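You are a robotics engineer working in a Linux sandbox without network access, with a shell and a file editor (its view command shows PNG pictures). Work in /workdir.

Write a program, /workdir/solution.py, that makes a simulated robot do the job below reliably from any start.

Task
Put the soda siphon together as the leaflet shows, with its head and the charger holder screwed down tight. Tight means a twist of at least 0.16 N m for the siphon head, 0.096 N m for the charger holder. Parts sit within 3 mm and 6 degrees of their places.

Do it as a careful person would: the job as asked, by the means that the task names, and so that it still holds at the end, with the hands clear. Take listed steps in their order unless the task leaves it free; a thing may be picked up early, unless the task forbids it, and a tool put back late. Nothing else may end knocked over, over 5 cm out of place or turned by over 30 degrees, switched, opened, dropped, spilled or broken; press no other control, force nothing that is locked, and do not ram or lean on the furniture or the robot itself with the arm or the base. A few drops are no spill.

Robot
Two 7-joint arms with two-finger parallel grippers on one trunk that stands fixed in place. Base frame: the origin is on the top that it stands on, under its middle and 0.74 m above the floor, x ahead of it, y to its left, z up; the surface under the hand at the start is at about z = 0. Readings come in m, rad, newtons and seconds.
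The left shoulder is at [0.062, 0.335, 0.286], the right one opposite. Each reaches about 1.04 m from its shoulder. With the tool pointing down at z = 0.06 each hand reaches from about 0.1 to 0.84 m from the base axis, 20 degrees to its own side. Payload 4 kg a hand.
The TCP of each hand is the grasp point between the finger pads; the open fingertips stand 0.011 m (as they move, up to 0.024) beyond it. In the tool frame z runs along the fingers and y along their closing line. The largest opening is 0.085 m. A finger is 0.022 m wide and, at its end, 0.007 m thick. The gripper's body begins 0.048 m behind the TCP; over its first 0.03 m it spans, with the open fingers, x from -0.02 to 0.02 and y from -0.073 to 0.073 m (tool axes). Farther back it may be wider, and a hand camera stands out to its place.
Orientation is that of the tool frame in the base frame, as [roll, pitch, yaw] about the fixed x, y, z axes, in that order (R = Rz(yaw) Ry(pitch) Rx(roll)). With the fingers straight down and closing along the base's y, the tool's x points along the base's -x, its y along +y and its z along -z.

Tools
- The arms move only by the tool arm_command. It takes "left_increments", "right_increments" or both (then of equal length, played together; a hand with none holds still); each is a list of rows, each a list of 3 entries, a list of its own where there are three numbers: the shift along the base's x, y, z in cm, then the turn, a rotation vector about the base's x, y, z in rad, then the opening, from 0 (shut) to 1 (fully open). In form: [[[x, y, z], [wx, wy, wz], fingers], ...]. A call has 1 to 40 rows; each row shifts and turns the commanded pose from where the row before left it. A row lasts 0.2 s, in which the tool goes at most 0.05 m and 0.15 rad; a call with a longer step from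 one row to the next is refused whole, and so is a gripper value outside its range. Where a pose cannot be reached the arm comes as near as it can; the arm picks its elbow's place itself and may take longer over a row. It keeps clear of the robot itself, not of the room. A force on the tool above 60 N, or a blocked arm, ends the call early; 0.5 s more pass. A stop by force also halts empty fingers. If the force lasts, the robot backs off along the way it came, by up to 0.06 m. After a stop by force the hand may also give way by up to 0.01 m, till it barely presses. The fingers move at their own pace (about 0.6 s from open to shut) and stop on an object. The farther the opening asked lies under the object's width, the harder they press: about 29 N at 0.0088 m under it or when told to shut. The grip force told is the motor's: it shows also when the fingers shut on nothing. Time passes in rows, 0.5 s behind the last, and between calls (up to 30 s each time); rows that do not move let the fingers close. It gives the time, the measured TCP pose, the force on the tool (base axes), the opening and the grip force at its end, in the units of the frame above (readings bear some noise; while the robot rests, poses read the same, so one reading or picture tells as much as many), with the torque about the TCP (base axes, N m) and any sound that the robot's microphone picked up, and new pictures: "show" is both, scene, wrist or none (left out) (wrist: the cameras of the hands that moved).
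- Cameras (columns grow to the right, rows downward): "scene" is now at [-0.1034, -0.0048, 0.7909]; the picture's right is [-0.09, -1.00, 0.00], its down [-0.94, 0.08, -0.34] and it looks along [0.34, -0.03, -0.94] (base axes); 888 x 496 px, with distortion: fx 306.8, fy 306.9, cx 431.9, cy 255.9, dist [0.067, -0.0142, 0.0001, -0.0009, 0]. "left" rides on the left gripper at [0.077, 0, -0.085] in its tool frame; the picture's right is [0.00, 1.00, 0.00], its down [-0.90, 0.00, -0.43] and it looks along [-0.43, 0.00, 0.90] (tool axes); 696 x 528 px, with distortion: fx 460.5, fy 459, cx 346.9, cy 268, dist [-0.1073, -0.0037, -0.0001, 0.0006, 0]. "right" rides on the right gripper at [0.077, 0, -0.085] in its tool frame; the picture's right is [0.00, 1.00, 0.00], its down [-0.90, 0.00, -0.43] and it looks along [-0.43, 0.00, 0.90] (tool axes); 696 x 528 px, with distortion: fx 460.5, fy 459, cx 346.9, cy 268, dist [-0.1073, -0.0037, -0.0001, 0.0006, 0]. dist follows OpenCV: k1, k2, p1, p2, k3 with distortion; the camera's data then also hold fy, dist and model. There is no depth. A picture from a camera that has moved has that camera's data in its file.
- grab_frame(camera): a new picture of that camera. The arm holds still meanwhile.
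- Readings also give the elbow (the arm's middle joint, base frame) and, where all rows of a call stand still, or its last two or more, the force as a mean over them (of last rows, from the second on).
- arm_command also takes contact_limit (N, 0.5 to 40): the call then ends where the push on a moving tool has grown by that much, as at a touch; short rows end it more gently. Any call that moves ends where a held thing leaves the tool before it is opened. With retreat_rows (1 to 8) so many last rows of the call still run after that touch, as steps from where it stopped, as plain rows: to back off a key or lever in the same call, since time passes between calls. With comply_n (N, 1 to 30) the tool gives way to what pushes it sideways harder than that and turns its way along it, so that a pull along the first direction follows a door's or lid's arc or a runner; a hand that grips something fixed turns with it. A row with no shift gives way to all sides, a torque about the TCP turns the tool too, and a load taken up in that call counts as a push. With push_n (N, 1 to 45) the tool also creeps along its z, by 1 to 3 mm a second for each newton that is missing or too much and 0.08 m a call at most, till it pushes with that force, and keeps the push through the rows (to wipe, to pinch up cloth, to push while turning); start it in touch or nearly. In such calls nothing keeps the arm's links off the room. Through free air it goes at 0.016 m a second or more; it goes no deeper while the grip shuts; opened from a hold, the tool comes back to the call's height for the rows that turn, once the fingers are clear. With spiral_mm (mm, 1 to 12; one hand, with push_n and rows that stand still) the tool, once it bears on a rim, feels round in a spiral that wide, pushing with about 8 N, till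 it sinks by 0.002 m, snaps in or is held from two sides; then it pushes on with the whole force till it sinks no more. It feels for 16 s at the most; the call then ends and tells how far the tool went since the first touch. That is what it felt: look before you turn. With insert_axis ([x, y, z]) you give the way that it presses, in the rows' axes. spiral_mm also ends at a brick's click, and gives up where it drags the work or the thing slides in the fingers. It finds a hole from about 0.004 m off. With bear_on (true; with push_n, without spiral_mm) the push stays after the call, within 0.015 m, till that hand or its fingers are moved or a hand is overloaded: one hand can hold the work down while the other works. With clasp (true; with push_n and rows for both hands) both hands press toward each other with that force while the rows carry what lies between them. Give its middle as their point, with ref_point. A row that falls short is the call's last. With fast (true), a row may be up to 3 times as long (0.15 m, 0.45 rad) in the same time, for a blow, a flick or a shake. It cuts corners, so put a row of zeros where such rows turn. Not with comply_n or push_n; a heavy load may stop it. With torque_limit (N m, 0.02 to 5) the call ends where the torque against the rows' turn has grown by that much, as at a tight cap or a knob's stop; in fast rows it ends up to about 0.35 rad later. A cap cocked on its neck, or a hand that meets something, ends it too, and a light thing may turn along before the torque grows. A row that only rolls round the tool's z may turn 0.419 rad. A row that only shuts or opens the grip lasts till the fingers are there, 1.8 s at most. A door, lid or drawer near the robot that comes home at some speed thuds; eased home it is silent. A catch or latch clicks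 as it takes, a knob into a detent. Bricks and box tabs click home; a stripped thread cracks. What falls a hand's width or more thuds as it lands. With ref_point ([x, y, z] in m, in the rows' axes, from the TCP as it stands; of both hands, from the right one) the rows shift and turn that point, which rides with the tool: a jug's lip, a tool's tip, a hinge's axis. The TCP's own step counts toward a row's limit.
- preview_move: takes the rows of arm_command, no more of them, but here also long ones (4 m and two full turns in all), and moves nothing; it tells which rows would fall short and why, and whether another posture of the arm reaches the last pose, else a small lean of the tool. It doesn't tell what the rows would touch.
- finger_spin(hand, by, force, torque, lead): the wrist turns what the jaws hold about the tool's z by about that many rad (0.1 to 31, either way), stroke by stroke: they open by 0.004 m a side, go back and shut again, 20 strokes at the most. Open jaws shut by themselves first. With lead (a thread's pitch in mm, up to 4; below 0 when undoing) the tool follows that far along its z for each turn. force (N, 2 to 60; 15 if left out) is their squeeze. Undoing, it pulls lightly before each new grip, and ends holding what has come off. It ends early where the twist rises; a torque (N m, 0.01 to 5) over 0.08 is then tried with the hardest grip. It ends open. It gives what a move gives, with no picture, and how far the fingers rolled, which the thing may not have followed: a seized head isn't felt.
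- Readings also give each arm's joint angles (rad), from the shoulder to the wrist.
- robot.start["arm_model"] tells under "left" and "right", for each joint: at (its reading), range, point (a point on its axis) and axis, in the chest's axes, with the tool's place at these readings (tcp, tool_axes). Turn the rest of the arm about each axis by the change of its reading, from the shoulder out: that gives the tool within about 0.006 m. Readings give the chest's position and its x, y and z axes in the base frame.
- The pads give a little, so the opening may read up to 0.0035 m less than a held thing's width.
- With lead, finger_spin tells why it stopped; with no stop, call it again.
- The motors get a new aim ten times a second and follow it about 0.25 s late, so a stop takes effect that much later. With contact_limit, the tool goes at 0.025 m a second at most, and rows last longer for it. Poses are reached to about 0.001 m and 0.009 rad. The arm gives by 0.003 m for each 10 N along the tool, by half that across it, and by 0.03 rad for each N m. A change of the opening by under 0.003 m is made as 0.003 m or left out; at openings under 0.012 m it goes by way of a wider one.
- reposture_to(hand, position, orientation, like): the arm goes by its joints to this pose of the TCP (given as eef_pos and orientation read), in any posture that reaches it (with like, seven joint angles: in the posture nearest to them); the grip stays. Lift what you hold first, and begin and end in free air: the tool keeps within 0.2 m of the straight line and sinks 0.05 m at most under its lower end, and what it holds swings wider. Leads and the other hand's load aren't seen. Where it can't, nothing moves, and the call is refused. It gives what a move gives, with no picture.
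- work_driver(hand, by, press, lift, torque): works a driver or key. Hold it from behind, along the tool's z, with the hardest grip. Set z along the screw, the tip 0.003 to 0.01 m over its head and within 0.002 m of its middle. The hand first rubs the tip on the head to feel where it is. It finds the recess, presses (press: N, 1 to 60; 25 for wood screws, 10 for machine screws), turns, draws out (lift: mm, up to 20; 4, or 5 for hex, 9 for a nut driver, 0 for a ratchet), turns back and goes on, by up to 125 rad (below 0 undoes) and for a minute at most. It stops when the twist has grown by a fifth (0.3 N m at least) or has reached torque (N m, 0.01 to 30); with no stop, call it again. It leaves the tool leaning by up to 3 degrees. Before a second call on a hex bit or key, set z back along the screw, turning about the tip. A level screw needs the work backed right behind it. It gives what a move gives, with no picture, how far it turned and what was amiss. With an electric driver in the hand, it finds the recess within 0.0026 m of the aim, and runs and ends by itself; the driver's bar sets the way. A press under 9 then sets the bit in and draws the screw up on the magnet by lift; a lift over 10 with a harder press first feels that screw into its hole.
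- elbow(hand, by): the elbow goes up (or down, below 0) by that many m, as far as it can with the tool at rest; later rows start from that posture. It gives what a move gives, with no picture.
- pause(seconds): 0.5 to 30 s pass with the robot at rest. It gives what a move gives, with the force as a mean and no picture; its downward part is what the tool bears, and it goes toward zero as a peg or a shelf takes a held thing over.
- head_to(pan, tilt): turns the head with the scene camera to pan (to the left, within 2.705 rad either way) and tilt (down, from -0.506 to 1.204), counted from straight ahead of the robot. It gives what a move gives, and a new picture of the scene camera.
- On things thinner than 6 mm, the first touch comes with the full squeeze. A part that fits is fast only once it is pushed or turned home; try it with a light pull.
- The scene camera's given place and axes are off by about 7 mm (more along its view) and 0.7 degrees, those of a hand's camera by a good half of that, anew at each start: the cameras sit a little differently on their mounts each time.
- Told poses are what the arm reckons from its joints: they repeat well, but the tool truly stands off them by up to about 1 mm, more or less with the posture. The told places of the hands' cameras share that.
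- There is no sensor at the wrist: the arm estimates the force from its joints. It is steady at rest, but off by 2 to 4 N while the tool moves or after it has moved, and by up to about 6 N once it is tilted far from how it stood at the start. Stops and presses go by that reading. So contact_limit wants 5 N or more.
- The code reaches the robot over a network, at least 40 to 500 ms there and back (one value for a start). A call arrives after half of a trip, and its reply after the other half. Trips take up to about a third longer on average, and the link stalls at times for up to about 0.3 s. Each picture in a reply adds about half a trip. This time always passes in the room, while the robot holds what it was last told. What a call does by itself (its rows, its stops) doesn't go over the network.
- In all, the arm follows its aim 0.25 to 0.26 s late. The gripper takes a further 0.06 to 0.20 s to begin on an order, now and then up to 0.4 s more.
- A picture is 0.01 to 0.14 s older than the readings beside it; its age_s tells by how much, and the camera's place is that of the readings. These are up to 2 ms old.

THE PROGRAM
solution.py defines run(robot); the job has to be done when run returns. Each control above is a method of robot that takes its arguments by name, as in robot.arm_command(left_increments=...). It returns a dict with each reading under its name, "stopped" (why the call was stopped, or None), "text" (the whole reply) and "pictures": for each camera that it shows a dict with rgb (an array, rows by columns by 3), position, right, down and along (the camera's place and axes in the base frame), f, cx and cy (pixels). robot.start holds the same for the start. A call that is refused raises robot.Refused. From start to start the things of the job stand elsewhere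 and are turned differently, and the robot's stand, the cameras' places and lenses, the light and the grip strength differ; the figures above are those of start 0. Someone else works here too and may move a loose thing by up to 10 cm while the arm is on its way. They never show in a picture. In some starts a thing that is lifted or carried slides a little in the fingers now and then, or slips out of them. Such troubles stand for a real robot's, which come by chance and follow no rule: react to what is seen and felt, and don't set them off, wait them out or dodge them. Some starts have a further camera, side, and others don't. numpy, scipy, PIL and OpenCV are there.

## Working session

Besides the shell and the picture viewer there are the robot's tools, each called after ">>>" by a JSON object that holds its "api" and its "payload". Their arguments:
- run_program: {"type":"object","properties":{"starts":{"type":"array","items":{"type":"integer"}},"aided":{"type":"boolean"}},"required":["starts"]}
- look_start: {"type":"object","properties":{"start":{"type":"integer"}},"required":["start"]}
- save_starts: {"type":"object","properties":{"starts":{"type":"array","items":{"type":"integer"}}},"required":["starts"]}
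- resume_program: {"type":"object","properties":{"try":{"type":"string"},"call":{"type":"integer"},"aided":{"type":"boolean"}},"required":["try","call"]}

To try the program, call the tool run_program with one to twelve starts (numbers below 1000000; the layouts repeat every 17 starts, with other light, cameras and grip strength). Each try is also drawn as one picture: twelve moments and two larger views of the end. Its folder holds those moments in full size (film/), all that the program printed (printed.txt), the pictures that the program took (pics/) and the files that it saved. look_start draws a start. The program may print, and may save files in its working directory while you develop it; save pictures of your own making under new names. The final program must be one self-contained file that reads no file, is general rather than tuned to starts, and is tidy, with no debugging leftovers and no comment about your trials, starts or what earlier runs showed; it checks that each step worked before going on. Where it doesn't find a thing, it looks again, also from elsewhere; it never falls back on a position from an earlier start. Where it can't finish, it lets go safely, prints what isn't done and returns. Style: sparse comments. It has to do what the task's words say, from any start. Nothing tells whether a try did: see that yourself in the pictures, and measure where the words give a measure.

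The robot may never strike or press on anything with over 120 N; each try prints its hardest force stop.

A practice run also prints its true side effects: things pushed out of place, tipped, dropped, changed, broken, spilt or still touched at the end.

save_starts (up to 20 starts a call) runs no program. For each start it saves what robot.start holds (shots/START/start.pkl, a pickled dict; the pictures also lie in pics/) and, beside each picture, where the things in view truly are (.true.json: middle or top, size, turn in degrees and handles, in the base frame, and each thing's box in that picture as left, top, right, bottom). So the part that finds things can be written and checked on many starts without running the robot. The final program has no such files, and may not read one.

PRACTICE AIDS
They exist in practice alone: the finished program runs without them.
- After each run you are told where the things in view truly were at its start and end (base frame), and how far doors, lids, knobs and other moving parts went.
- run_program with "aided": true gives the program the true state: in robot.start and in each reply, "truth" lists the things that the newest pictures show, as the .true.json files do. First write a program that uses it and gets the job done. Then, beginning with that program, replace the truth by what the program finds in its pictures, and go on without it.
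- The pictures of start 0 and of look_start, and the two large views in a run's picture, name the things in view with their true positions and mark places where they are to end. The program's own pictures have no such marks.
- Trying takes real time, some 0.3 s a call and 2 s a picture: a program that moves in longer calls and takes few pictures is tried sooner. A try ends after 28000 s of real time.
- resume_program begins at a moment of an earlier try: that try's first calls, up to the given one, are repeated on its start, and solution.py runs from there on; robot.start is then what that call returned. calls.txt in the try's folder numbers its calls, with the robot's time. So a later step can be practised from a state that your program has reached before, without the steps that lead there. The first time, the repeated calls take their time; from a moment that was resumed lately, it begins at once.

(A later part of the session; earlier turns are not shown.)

View /workdir/pics/sheet0.png

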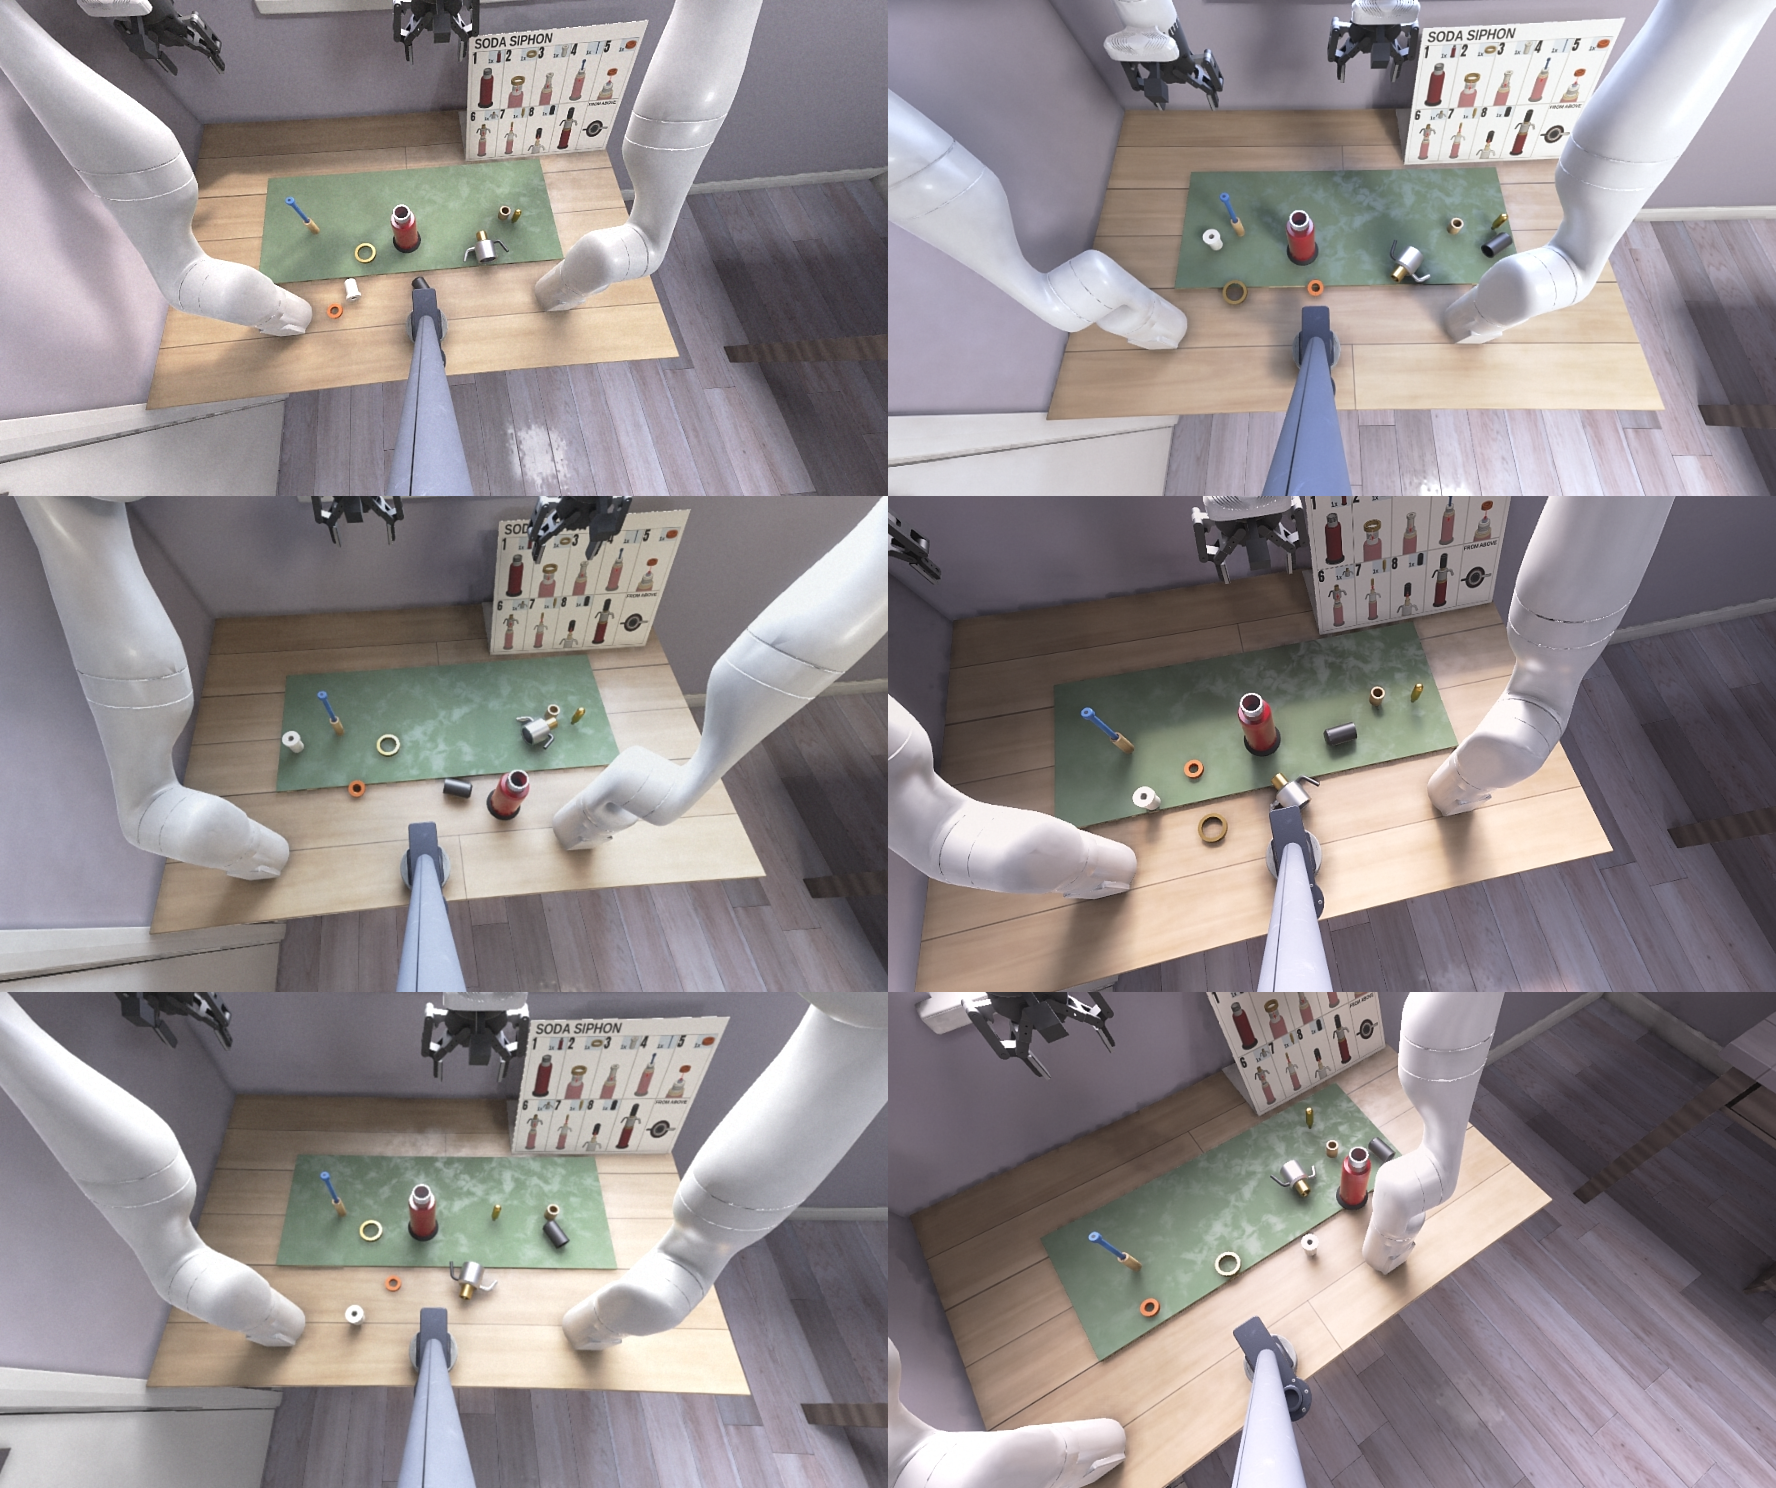

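View /workdir/pics/sheet1.png

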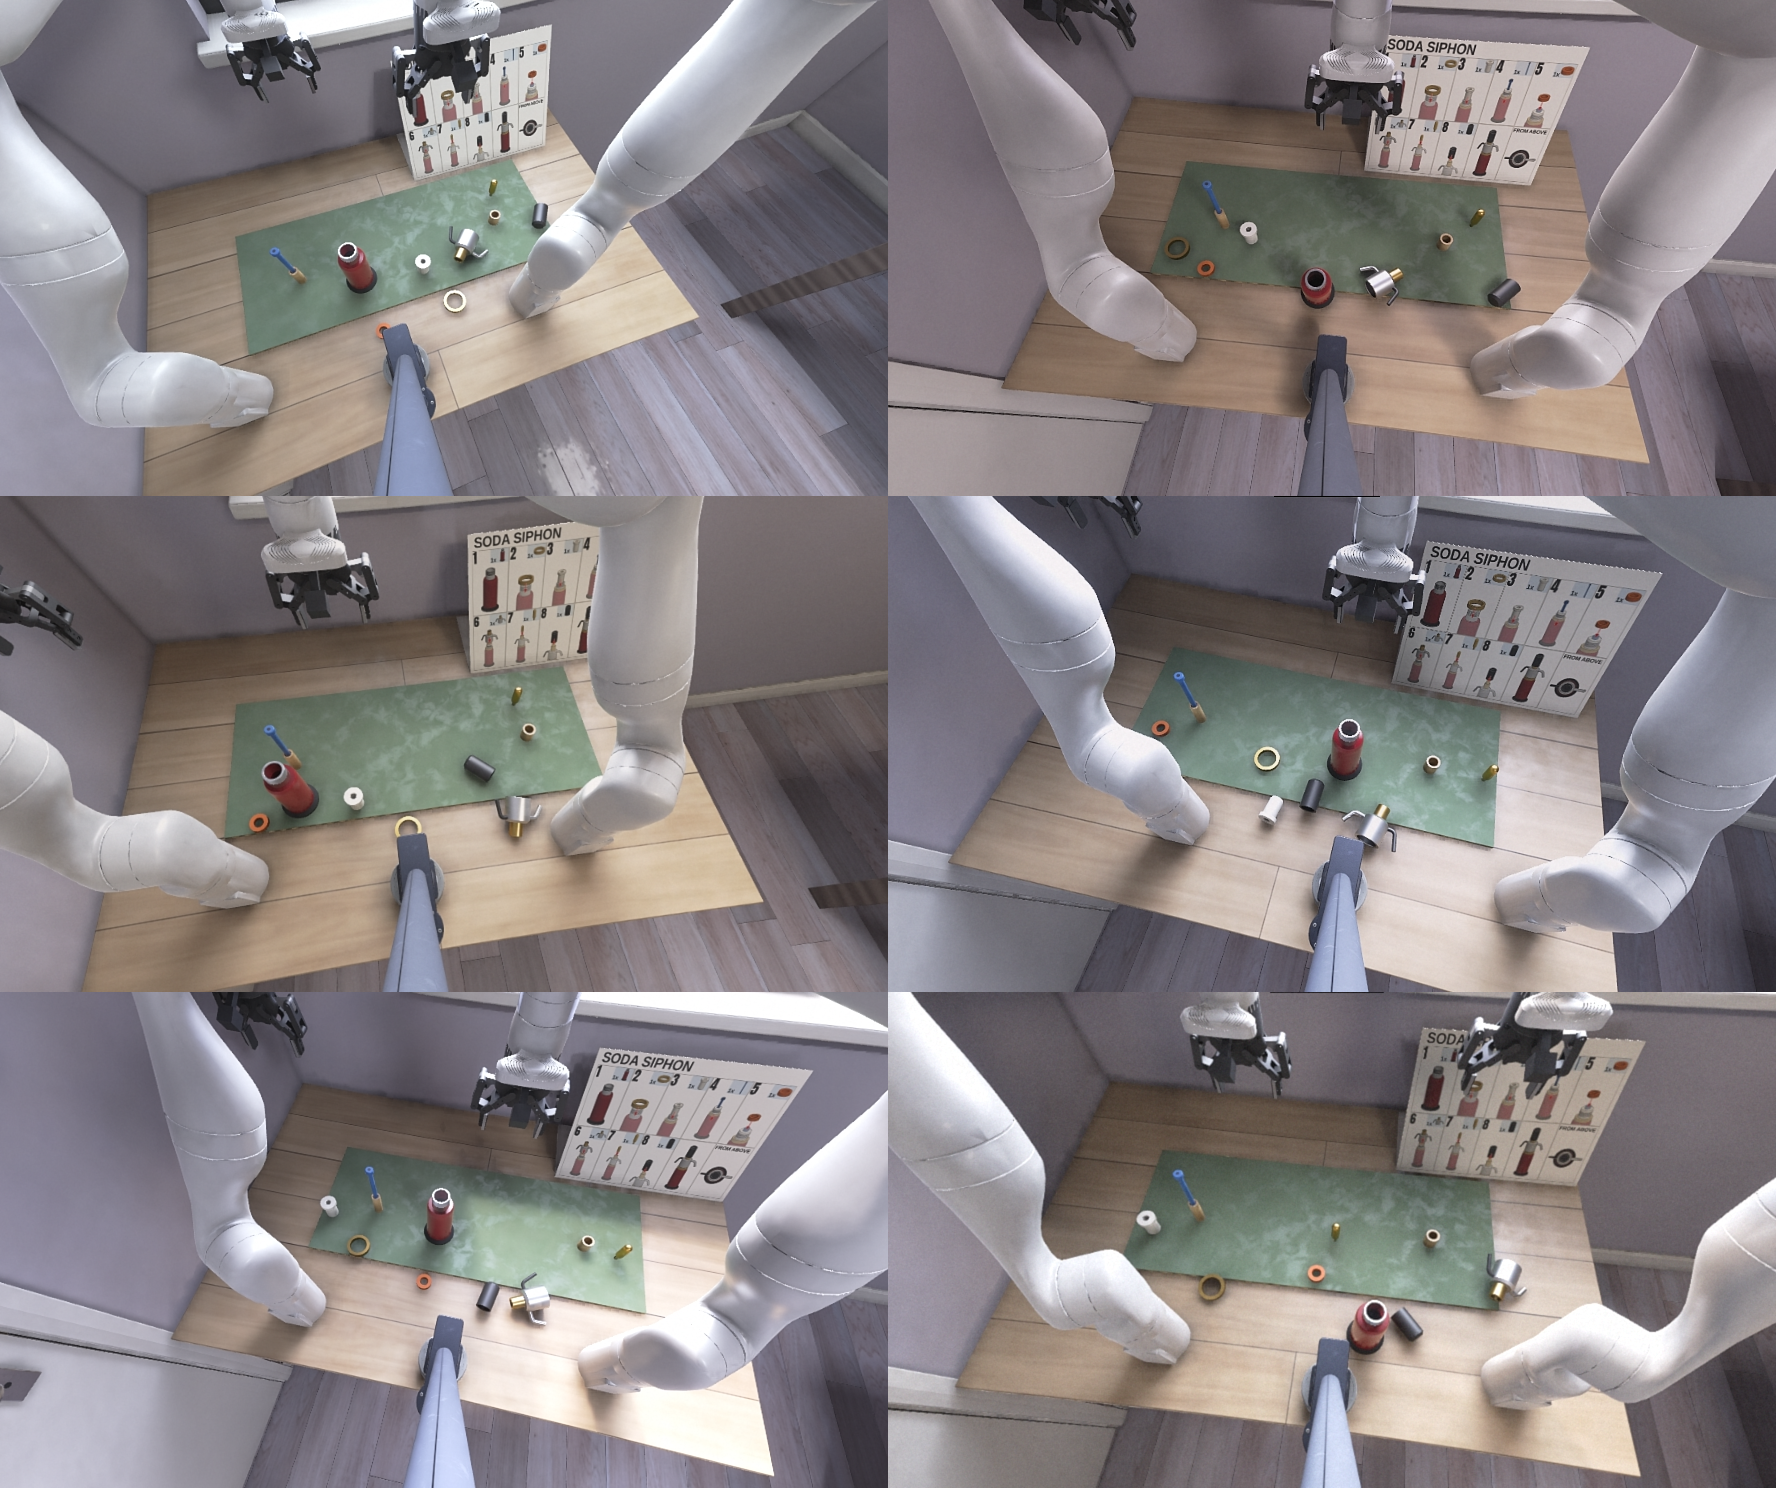

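View /workdir/shots/3/pics/000_side.png

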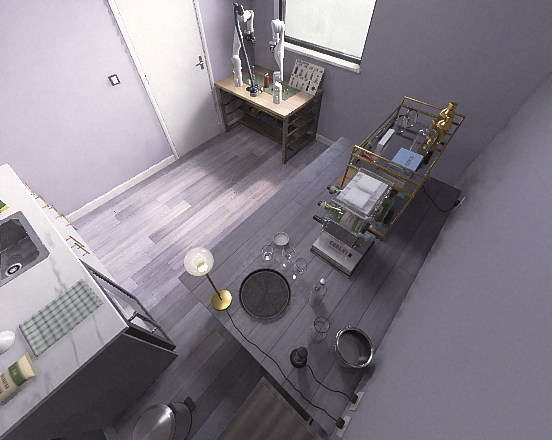

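```bash
mkdir -p /workdir/dev; cd /workdir; cat > dev/x1.py <<'EOF'
import numpy as np, cv2, pickle
from scipy.spatial.transform import Rotation as Rot
CAMP=np.array([0.077,0,-0.085]); CAMR=np.array([[0,1,0],[-0.9025,0,-0.4307],[-0.4307,0,0.9025]]).T
class B:
    def __init__(s,r): s.r=r; s.o=r.start
    def pose(s,h): return np.array(s.o[h+'_eef_pos']),Rot.from_euler('xyz',s.o[h+'_orientation']).as_matrix()
    def move(s,h,p,R=None,g=1,**k):
        p0,R0=s.pose(h)
        if R is None: R=R0
        d=np.array(p)-p0; w=Rot.from_matrix(R@R0.T).as_rotvec()
        n=int(max(1,np.ceil(np.linalg.norm(d)/0.04),np.ceil(np.linalg.norm(w)/0.13)))
        rows=[[list(d/n*100),list(w/n),g]]*n
        s.o=s.r.arm_command(**{h+'_increments':rows},**k)
        p1,R1=s.pose(h)
        print('move',h,np.round(p,3),'err',np.round((p1-p)*1000,1),np.round(Rot.from_matrix(R1@R.T).as_rotvec(),3),s.o['stopped'])
        return s.o
def look(cp,t,right):
    a=np.array(t,float)-cp; a/=np.linalg.norm(a)
    r=np.array(right,float); r-=a*(r@a); r/=np.linalg.norm(r)
    R=np.c_[r,np.cross(a,r),a]@CAMR.T
    return np.array(cp)-R@CAMP,R
def run(robot):
    b=B(robot)
    print(dir(robot))
    for cp,t in [((0.30,-0.368,0.27),(0.55,-0.368,0.135)),
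                 ((0.40,-0.25,0.25),(0.57,-0.25,0.17)),((0.40,-0.36,0.25),(0.57,-0.36,0.17)),((0.40,-0.48,0.25),(0.57,-0.48,0.17)),
                 ((0.37,-0.48,0.17),(0.52,-0.48,0.07)),((0.37,-0.36,0.17),(0.52,-0.36,0.07)),((0.37,-0.25,0.17),(0.52,-0.25,0.07))]:
        p,R=look(cp,t,(0,1,0))
        b.move('right',p,R)
        o=robot.grab_frame(camera='right')
    print(b.o['text']); print(o['text']); print(o.keys())
EOF
cp dev/x1.py solution.py
```

```text
(no output)
```

>>> {"api": "run_program", "payload": {"starts": [0], "aided": true}}

```text
start 0: the program ran to its end; ended at 14 s after 14 calls; force stops 0; side effects: none; picture: runs/003_start0/film.png
truly, at the start (base frame, m): siphon bottle middle [0.237, 0.035, 0.09], turned -127.0 degrees; neck collar middle [0.207, 0.147, 0.015], turned -90.0 degrees; level sleeve middle [0.111, 0.183, 0.017], turned -74.0 degrees; riser tube middle [0.287, 0.282, 0.091], turned -90.0 degrees; rubber seal middle [0.062, 0.227, 0.005], turned -118.0 degrees; soda charger middle [0.265, -0.262, 0.042], turned -79.0 degrees; siphon head middle [0.19, -0.164, 0.034], turned 95.0 degrees; charger holder middle [0.094, 0.003, 0.018], turned 118.0 degrees; green work board middle [0.307, 0.022, 0.035], turned -90.0 degrees; siphon leaflet middle [0.577, -0.368, 0.133], turned -90.0 degrees
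truly, at the end (base frame, m): siphon bottle middle [0.237, 0.035, 0.09], turned -127.0 degrees; neck collar middle [0.207, 0.147, 0.015], turned -90.0 degrees; level sleeve middle [0.111, 0.183, 0.017], turned -74.0 degrees; riser tube middle [0.287, 0.282, 0.091], turned -90.0 degrees; rubber seal middle [0.062, 0.227, 0.005], turned -118.0 degrees; soda charger middle [0.265, -0.262, 0.042], turned -79.0 degrees; siphon head middle [0.19, -0.164, 0.034], turned 95.0 degrees; charger holder middle [0.094, 0.003, 0.018], turned 118.0 degrees; siphon leaflet middle [0.577, -0.368, 0.133], turned -90.0 degrees; green work board middle [0.307, 0.022, 0.035], turned -90.0 degrees
['Refused', '__class__', '__delattr__', '__dict__', '__dir__', '__doc__', '__eq__', '__firstlineno__', '__format__', '__ge__', '__getattr__', '__getattribute__', '__getstate__', '__gt__', '__hash__', '__init__', '__init_subclass__', '__le__', '__lt__', '__module__', '__ne__', '__new__', '__reduce__', '__reduce_ex__', '__repr__', '__setattr__', '__sizeof__', '__static_attributes__', '__str__', '__subclasshook__', '__weakref__', '_answer', '_n', 'start']
move right [ 0.412 -0.368  0.247] err [-0.9  0.8 -0. ] [0.001 0.    0.   ] None
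move right [ 0.513 -0.25   0.233] err [ 1.1 -0.4  0. ] [-0.001  0.006  0.001] None
move right [ 0.513 -0.36   0.233] err [-0.8  0.3 -0.4] [-0.003 -0.005  0.001] None
move right [ 0.513 -0.48   0.233] err [-0.3 -0.5  0.6] [ 0.007 -0.003 -0.003] None
move right [ 0.48  -0.48   0.136] err [ 0.7  0.3 -0.3] [-0.005  0.003  0.004] None
move right [ 0.48  -0.36   0.136] err [ 0.1 -0.6  0.9] [ 0.001 -0.    -0.001] None
move right [ 0.48  -0.25   0.136] err [-0.1  0.4 -1. ] [-0.001  0.002 -0.002] None
clock: 14.1
left_eef_pos: [0.5285, 0.4222, 0.3023]
left_orientation: [3.141, 0.0, -3.141]
left_contact_force: [0.2, 0.1, -0.2]
left_moment: [-0.1, 0.12, 0.07]
left_opening: 0.0853
left_finger_force: 0.0
left_joint angles: [0.3, 0.482, 0.812, 1.37, -0.346, 1.435, -2.642]
left_elbow: [0.252, 0.2781, 0.6571]
right_eef_pos: [0.4796, -0.2496, 0.1354]
right_orientation: [-3.14, 0.536, 3.14]
right_contact_force: [-0.6, -2.1, 1.2]
right_moment: [0.33, 0.39, 0.01]
right_opening: 0.0853
right_finger_force: 0.1
right_joint angles: [0.689, 0.347, 0.496, 2.37, 0.429, -0.065, 2.44]
right_elbow: [0.176, -0.2421, 0.6812]
right joints allow a turn about the tool's z of: [6.283, -1.571]
chest position: [0.0001, -0.0, 0.2857]
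chest axes: [[1.0, 0.0, 0.0], [0.0, 1.0, 0.0], [0.0, 0.0, 1.0]]
head pan, tilt: [-0.086, 1.225]
taken
dict_keys(['stopped', 'text', 'taken', 'truth', 'pictures'])
```

```bash
cd /workdir; ls runs/003_start0 runs/003_start0/pics; cat runs/003_start0/calls.txt; python3 -c "
from PIL import Image
import glob
f=sorted(glob.glob('runs/003_start0/pics/*_right.png'))
print(f)
f=f[-7:]
im=[Image.open(x).rotate(180) for x in f]
im[0].resize((1392,1056),Image.LANCZOS).save('pics/leaf0.png')
W=Image.new('RGB',(696*3,528*2))
for i,k in enumerate([1,2,3,6,5,4]): W.paste(im[k],((i%3)*696,(i//3)*528))
W.save('pics/leaf1.png')
"
```

```text
runs/003_start0:
calls.txt
film
film.png
pics
printed.txt
solution.py

runs/003_start0/pics:
000_left.json
000_left.png
000_right.json
000_right.png
000_scene.json
000_scene.png
002_right.json
002_right.png
005_right.json
005_right.png
007_right.json
007_right.png
009_right.json
009_right.png
012_right.json
012_right.png
014_right.json
014_right.png
016_right.json
016_right.png
1 3.5 s arm_command
2 3.5 s grab_frame
3 5.7 s arm_command
4 5.8 s grab_frame
5 7.8 s arm_command
6 7.9 s grab_frame
7 9.6 s arm_command
8 9.6 s grab_frame
9 11.1 s arm_command
10 11.1 s grab_frame
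11 12.7 s arm_command
12 12.8 s grab_frame
13 14.1 s arm_command
14 14.2 s grab_frame
['runs/003_start0/pics/000_right.png', 'runs/003_start0/pics/002_right.png', 'runs/003_start0/pics/005_right.png', 'runs/003_start0/pics/007_right.png', 'runs/003_start0/pics/009_right.png', 'runs/003_start0/pics/012_right.png', 'runs/003_start0/pics/014_right.png', 'runs/003_start0/pics/016_right.png']
```

View /workdir/pics/leaf1.png

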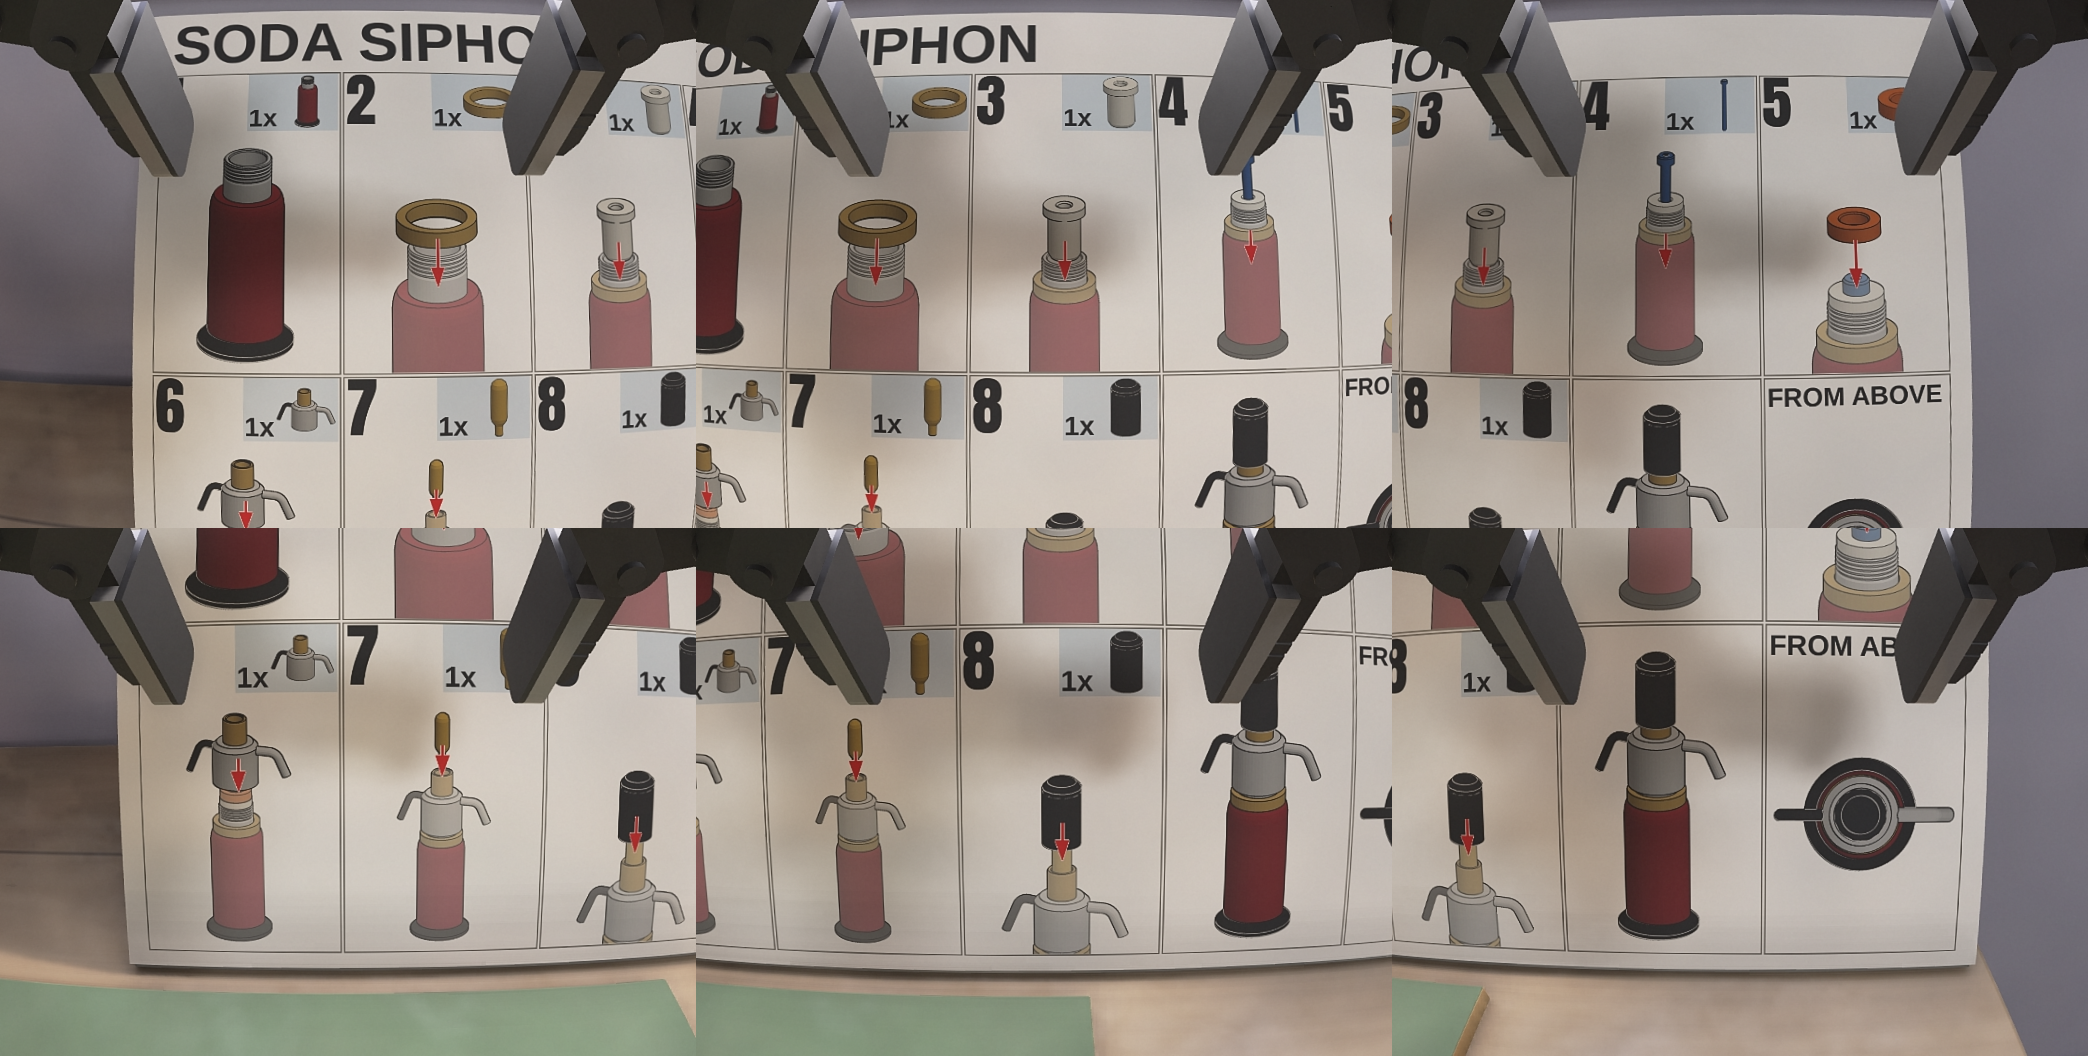

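View /workdir/runs/003_start0/film.png

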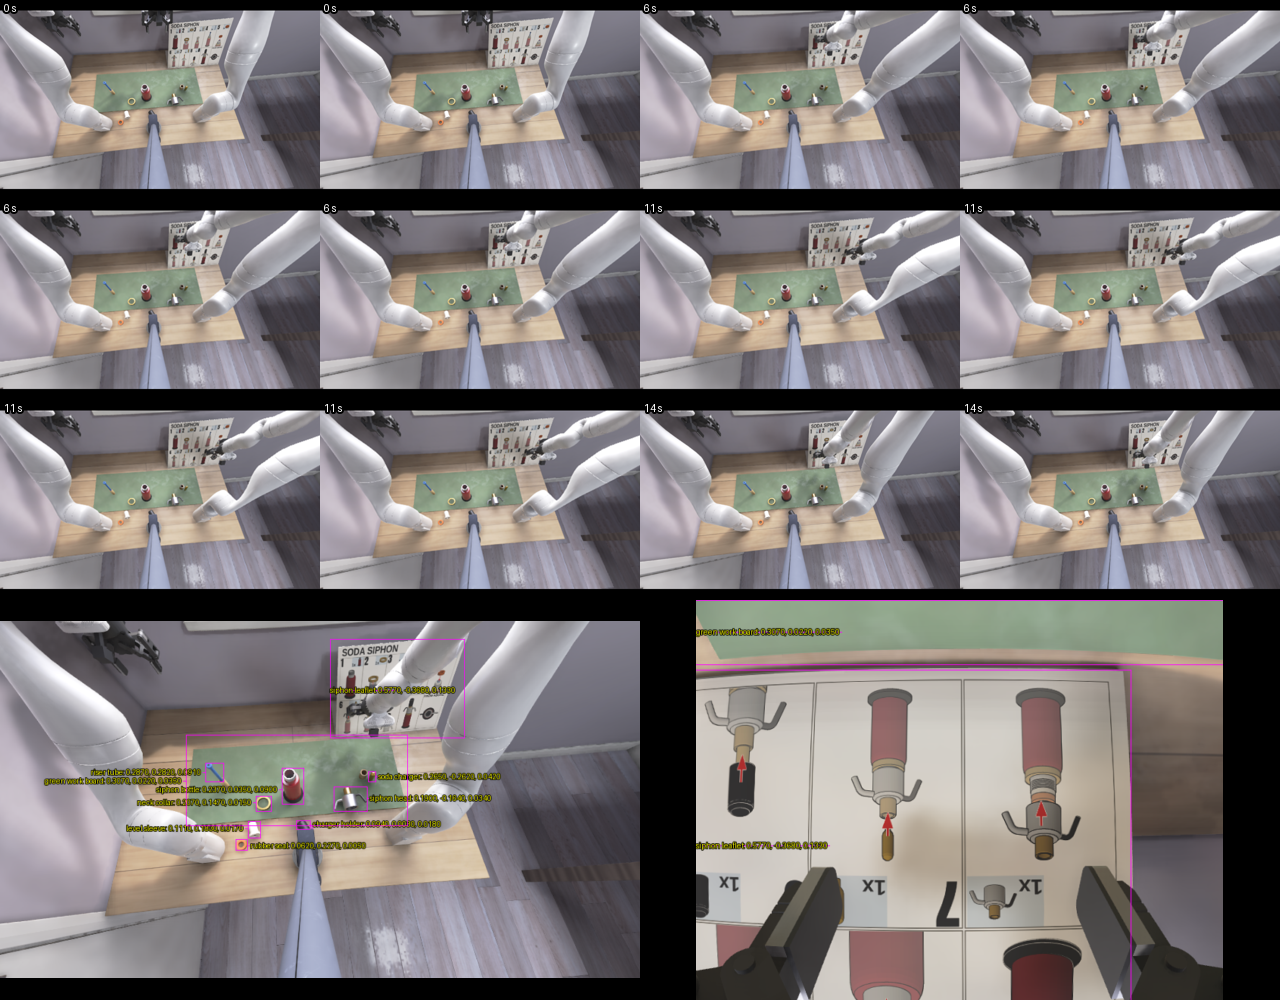

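```bash
cd /workdir; cat > dev/lib0.py <<'EOF'
import numpy as np, cv2, pickle, json
from scipy.spatial.transform import Rotation as Rot
CAMP=np.array([0.077,0,-0.085]); CAMR=np.array([[0,1,0],[-0.9025,0,-0.4307],[-0.4307,0,0.9025]]).T
class B:
    def __init__(s,r): s.r=r; s.o=r.start; s.n=0; s.log=[]
    def pose(s,h): return np.array(s.o[h+'_eef_pos']),Rot.from_euler('xyz',s.o[h+'_orientation']).as_matrix()
    def move(s,h,p,R=None,g=1,step=0.04,**k):
        p0,R0=s.pose(h)
        if R is None: R=R0
        d=np.array(p)-p0; w=Rot.from_matrix(R@R0.T).as_rotvec()
        n=int(max(1,np.ceil(np.linalg.norm(d)/step),np.ceil(np.linalg.norm(w)/0.13)))
        rows=[[list(d/n*100),list(w/n),g]]*n
        s.o=s.r.arm_command(**{h+'_increments':rows},**k)
        p1,R1=s.pose(h)
        print('move',h,np.round(p,3),'err',np.round((p1-p)*1000,1),np.round(Rot.from_matrix(R1@R.T).as_rotvec(),3),s.o['stopped'],np.round(s.o[h+'_joint angles'],2))
        return s.o
    def rep(s,h,p,R,**k):
        try:
            s.o=s.r.reposture_to(hand=h,position=list(map(float,p)),orientation=list(Rot.from_matrix(R).as_euler('xyz')),**k)
        except s.r.Refused as e:
            print('refused',e); return None
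        p1,R1=s.pose(h)
        print('rep',h,np.round(p,3),'err',np.round((p1-p)*1000,1),np.round(Rot.from_matrix(R1@R.T).as_rotvec(),3),s.o['stopped'],np.round(s.o[h+'_joint angles'],2),s.o['clock'])
        return s.o
    def snap(s,h,tag):
        o=s.r.grab_frame(camera=h)
        p=dict(o['pictures'][h]); p['truth']=o.get('truth'); p['read']={k:v for k,v in s.o.items() if k not in('pictures','truth','text')}
        pickle.dump(p,open(f'{tag}.pkl','wb'))
        return p
def look(cp,t,right):
    a=np.array(t,float)-cp; a/=np.linalg.norm(a)
    r=np.array(right,float); r-=a*(r@a); r/=np.linalg.norm(r)
    R=np.c_[r,np.cross(a,r),a]@CAMR.T
    return np.array(cp)-R@CAMP,R
EOF
cat dev/lib0.py > solution.py; cat >> solution.py <<'EOF'
def run(robot):
    import os
    print(os.getcwd(), os.path.exists('/workdir/dev/lib0.py'))
    b=B(robot)
    print(robot.start['truth'])
    # left hand to the middle, seen by the right camera
    D=np.diag([-1.,1,-1])
    b.move('left',(0.42,0.2,0.22),D)
    for i,(cp,t,r) in enumerate([((0.42,-0.15,0.36),(0.42,0.2,0.36),(1,0,0)),
                   ((0.42,-0.10,0.28),(0.42,0.2,0.28),(1,0,0))]):
        for sg in (1,-1):
            p,R=look(cp,t,sg*np.array(r))
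            if b.rep('right',p,R): b.snap('right',f'g{i}{sg}'); break
    b.move('left',(0.42,0.2,0.22),Rot.from_euler('z',1.57).as_matrix()@D); b.snap('right','g2')
    b.move('left',(0.42,0.2,0.22),None,g=0.5); b.snap('right','g3'); b.snap('left','f5')
    b.move('left',(0.42,0.2,0.22),None,g=0); b.snap('right','g4'); b.snap('left','f0')
    print(b.o['text'])
    b.move('left',(0.42,0.42,0.32),D)
    for i,(cp,t,r) in enumerate([((0.45,-0.15,0.40),(0,0,0.2),(0,-1,0)),((0.25,-0.25,0.35),(0,0,0.25),(-1,-1,0)),((0.3,-0.2,0.55),(0,0,0.6),(-1,-1,0))]):
        for sg in (1,-1):
            p,R=look(cp,t,sg*np.array(r))
            if b.rep('right',p,R): b.snap('right',f'm{i}'); break
EOF
```

```text
(no output)
```

>>> {"api": "run_program", "payload": {"starts": [4], "aided": true}}

```text
start 4: the program ran to its end; ended at 34 s after 22 calls; force stops 0; side effects: none; picture: runs/004_start4/film.png
truly, at the start (base frame, m): siphon bottle middle [0.3, 0.028, 0.09], turned -146.0 degrees; neck collar middle [0.286, 0.155, 0.015], turned -88.0 degrees; level sleeve middle [0.073, 0.168, 0.025], turned 102.0 degrees; riser tube middle [0.337, 0.232, 0.091], turned -90.0 degrees; rubber seal middle [0.155, 0.095, 0.005], turned -130.0 degrees; soda charger middle [0.324, -0.148, 0.042], turned -65.0 degrees; siphon head middle [0.153, -0.083, 0.025], turned -108.0 degrees; charger holder middle [0.277, -0.289, 0.027], turned 113.0 degrees; green work board middle [0.357, -0.028, 0.035], turned -90.0 degrees
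truly, at the end (base frame, m): siphon bottle middle [0.3, 0.028, 0.09], turned -146.0 degrees; neck collar middle [0.286, 0.155, 0.015], turned -88.0 degrees; level sleeve middle [0.073, 0.168, 0.025], turned 102.0 degrees; riser tube middle [0.337, 0.232, 0.091], turned -90.0 degrees; rubber seal middle [0.155, 0.095, 0.005], turned -130.0 degrees; soda charger middle [0.324, -0.148, 0.042], turned -65.0 degrees; siphon head middle [0.153, -0.083, 0.025], turned -108.0 degrees; charger holder middle [0.277, -0.289, 0.027], turned 113.0 degrees
], 'yaw': -108.0, 'tilt': 90, 'foot_top_z': [-0.013, 0.062]}, {'name': 'charger holder', 'centre': [0.277, -0.289, 0.027], 'size': [0.036, 0.036, 0.062], 'yaw': 113.0, 'tilt': 90, 'foot_top_z': [0.009, 0.045]}, {'name': 'green work board', 'centre': [0.357, -0.028, 0.035], 'size': [0.8, 0.32, 0.069], 'yaw': -90.0, 'tilt': 0, 'foot_top_z': [0.0, 0.069]}]
move left [0.42 0.2  0.22] err [-0.5  0.1  0. ] [0.004 0.    0.   ] None [ 1.13  0.39  1.06  1.87 -0.38  1.11 -3.06]
refused it found no way there; nothing moved
rep right [ 0.42  -0.04   0.393] err [-0.3 -0.2 -0.3] [-0.002 -0.002  0.004] None [ 0.01  0.23 -0.02  1.91 -1.19  1.31 -1.05] 12.8
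refused it found no way there; nothing moved
rep right [0.42  0.01  0.313] err [ 0.3 -0.1 -0.8] [ 0.002  0.001 -0.001] None [ 0.03  0.38 -0.17  2.03 -1.34  1.08 -0.83] 14.4
move left [0.42 0.2  0.22] err [-0.5  0.7 -0.9] [ 0.002 -0.    -0.692] None [ 1.11  1.31  2.19  1.87 -1.09  2.05 -3.06]
move left [0.42 0.2  0.22] err [-0.4  1.   0.4] [-0.004  0.001  0.   ] None [ 1.11  1.31  2.19  1.87 -1.09  2.05 -3.06]
move left [0.42 0.2  0.22] err [-0.5 -0.1  0.4] [0. 0. 0.] None [ 1.11  1.31  2.19  1.87 -1.09  2.05 -3.06]
clock: 19.7
left_eef_pos: [0.4195, 0.1999, 0.2204]
left_orientation: [-3.14, -0.002, -2.264]
left_contact_force: [1.0, -0.3, 0.1]
left_moment: [0.02, 0.14, 0.2]
left_opening: 0.0
left_finger_force: 31.4
left_joint angles: [1.11, 1.307, 2.189, 1.866, -1.091, 2.049, -3.061]
left_elbow: [0.2548, -0.0281, 0.3908]
right_eef_pos: [0.4201, 0.0096, 0.3127]
right_orientation: [-3.14, 1.126, -1.571]
right_contact_force: [-2.2, -1.5, 0.1]
right_moment: [0.04, -0.02, -0.05]
right_opening: 0.0851
right_finger_force: 0.0
right_joint angles: [0.033, 0.379, -0.168, 2.026, -1.342, 1.077, -0.836]
right_elbow: [0.215, -0.33, 0.6769]
left joints allow a turn about the tool's z of: [6.283, 0.0]
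chest position: [0.0001, -0.0001, 0.2859]
chest axes: [[1.0, 0.0, 0.0], [0.0, 1.0, 0.0], [0.0, 0.0, 1.0]]
head pan, tilt: [0.009, 1.159]
move left [0.42 0.42 0.32] err [ 0.6 -0.4  0. ] [-0.004 -0.     0.006] None [ 0.76  0.73  1.87  1.67 -0.7   1.69 -2.04]
rep right [ 0.341 -0.118  0.387] err [-0.6 -0.2 -0.3] [ 0.004 -0.001  0.002] None [-0.33  0.72 -1.24  1.27 -0.03  1.83 -1.12] 26.4
rep right [ 0.169 -0.169  0.352] err [-0.1 -0.1 -0.1] [ 0.001 -0.001 -0.003] None [-0.48  0.   -0.45  2.07 -0.56  1.73 -0.66] 29.3
rep right [ 0.213 -0.143  0.598] err [ 0.6 -0.5  0.3] [0.003 0.002 0.001] None [-0.77  0.72 -1.73  1.37 -0.58  1.82 -1.74] 33.4
```

```bash
cd /workdir; head -c 200 runs/004_start4/printed.txt; echo; ls runs/004_start4; cat > dev/sheet.py <<'EOF'
import sys,pickle,numpy as np
from PIL import Image, ImageDraw
def load(f):
    if f.endswith('.pkl'): return Image.fromarray(pickle.load(open(f,'rb'))['rgb'])
    return Image.open(f).convert('RGB')
out,cols,scale=sys.argv[1],int(sys.argv[2]),float(sys.argv[3]); fs=sys.argv[4:]
im=[load(f) for f in fs]; im=[i.resize((int(i.width*scale),int(i.height*scale)),Image.LANCZOS) for i in im]
w=max(i.width for i in im); h=max(i.height for i in im)
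W=Image.new('RGB',(w*cols,h*((len(im)+cols-1)//cols)))
for k,i in enumerate(im):
    ImageDraw.Draw(i).text((3,3),fs[k].split('/')[-1],fill=(255,255,0)); W.paste(i,((k%cols)*w,(k//cols)*h))
W.save(out)
EOF
cd runs/004_start4; python3 ../../dev/sheet.py ../../pics/a.png 3 0.85 g0-1.pkl g1-1.pkl g3.pkl g4.pkl f5.pkl f0.pkl m0.pkl m1.pkl m2.pkl
```

```text
/workdir/runs/004_start4 True
[{'name': 'siphon bottle', 'centre': [0.3, 0.028, 0.09], 'size': [0.076, 0.076, 0.162], 'yaw': -146.0, 'tilt': 0, 'foot_top_z': [0.009, 0.171]}, {'name': 'neck collar', '
calls.txt
f0.pkl
f5.pkl
film
film.png
g0-1.pkl
g1-1.pkl
g2.pkl
g3.pkl
g4.pkl
m0.pkl
m1.pkl
m2.pkl
pics
printed.txt
solution.py
```

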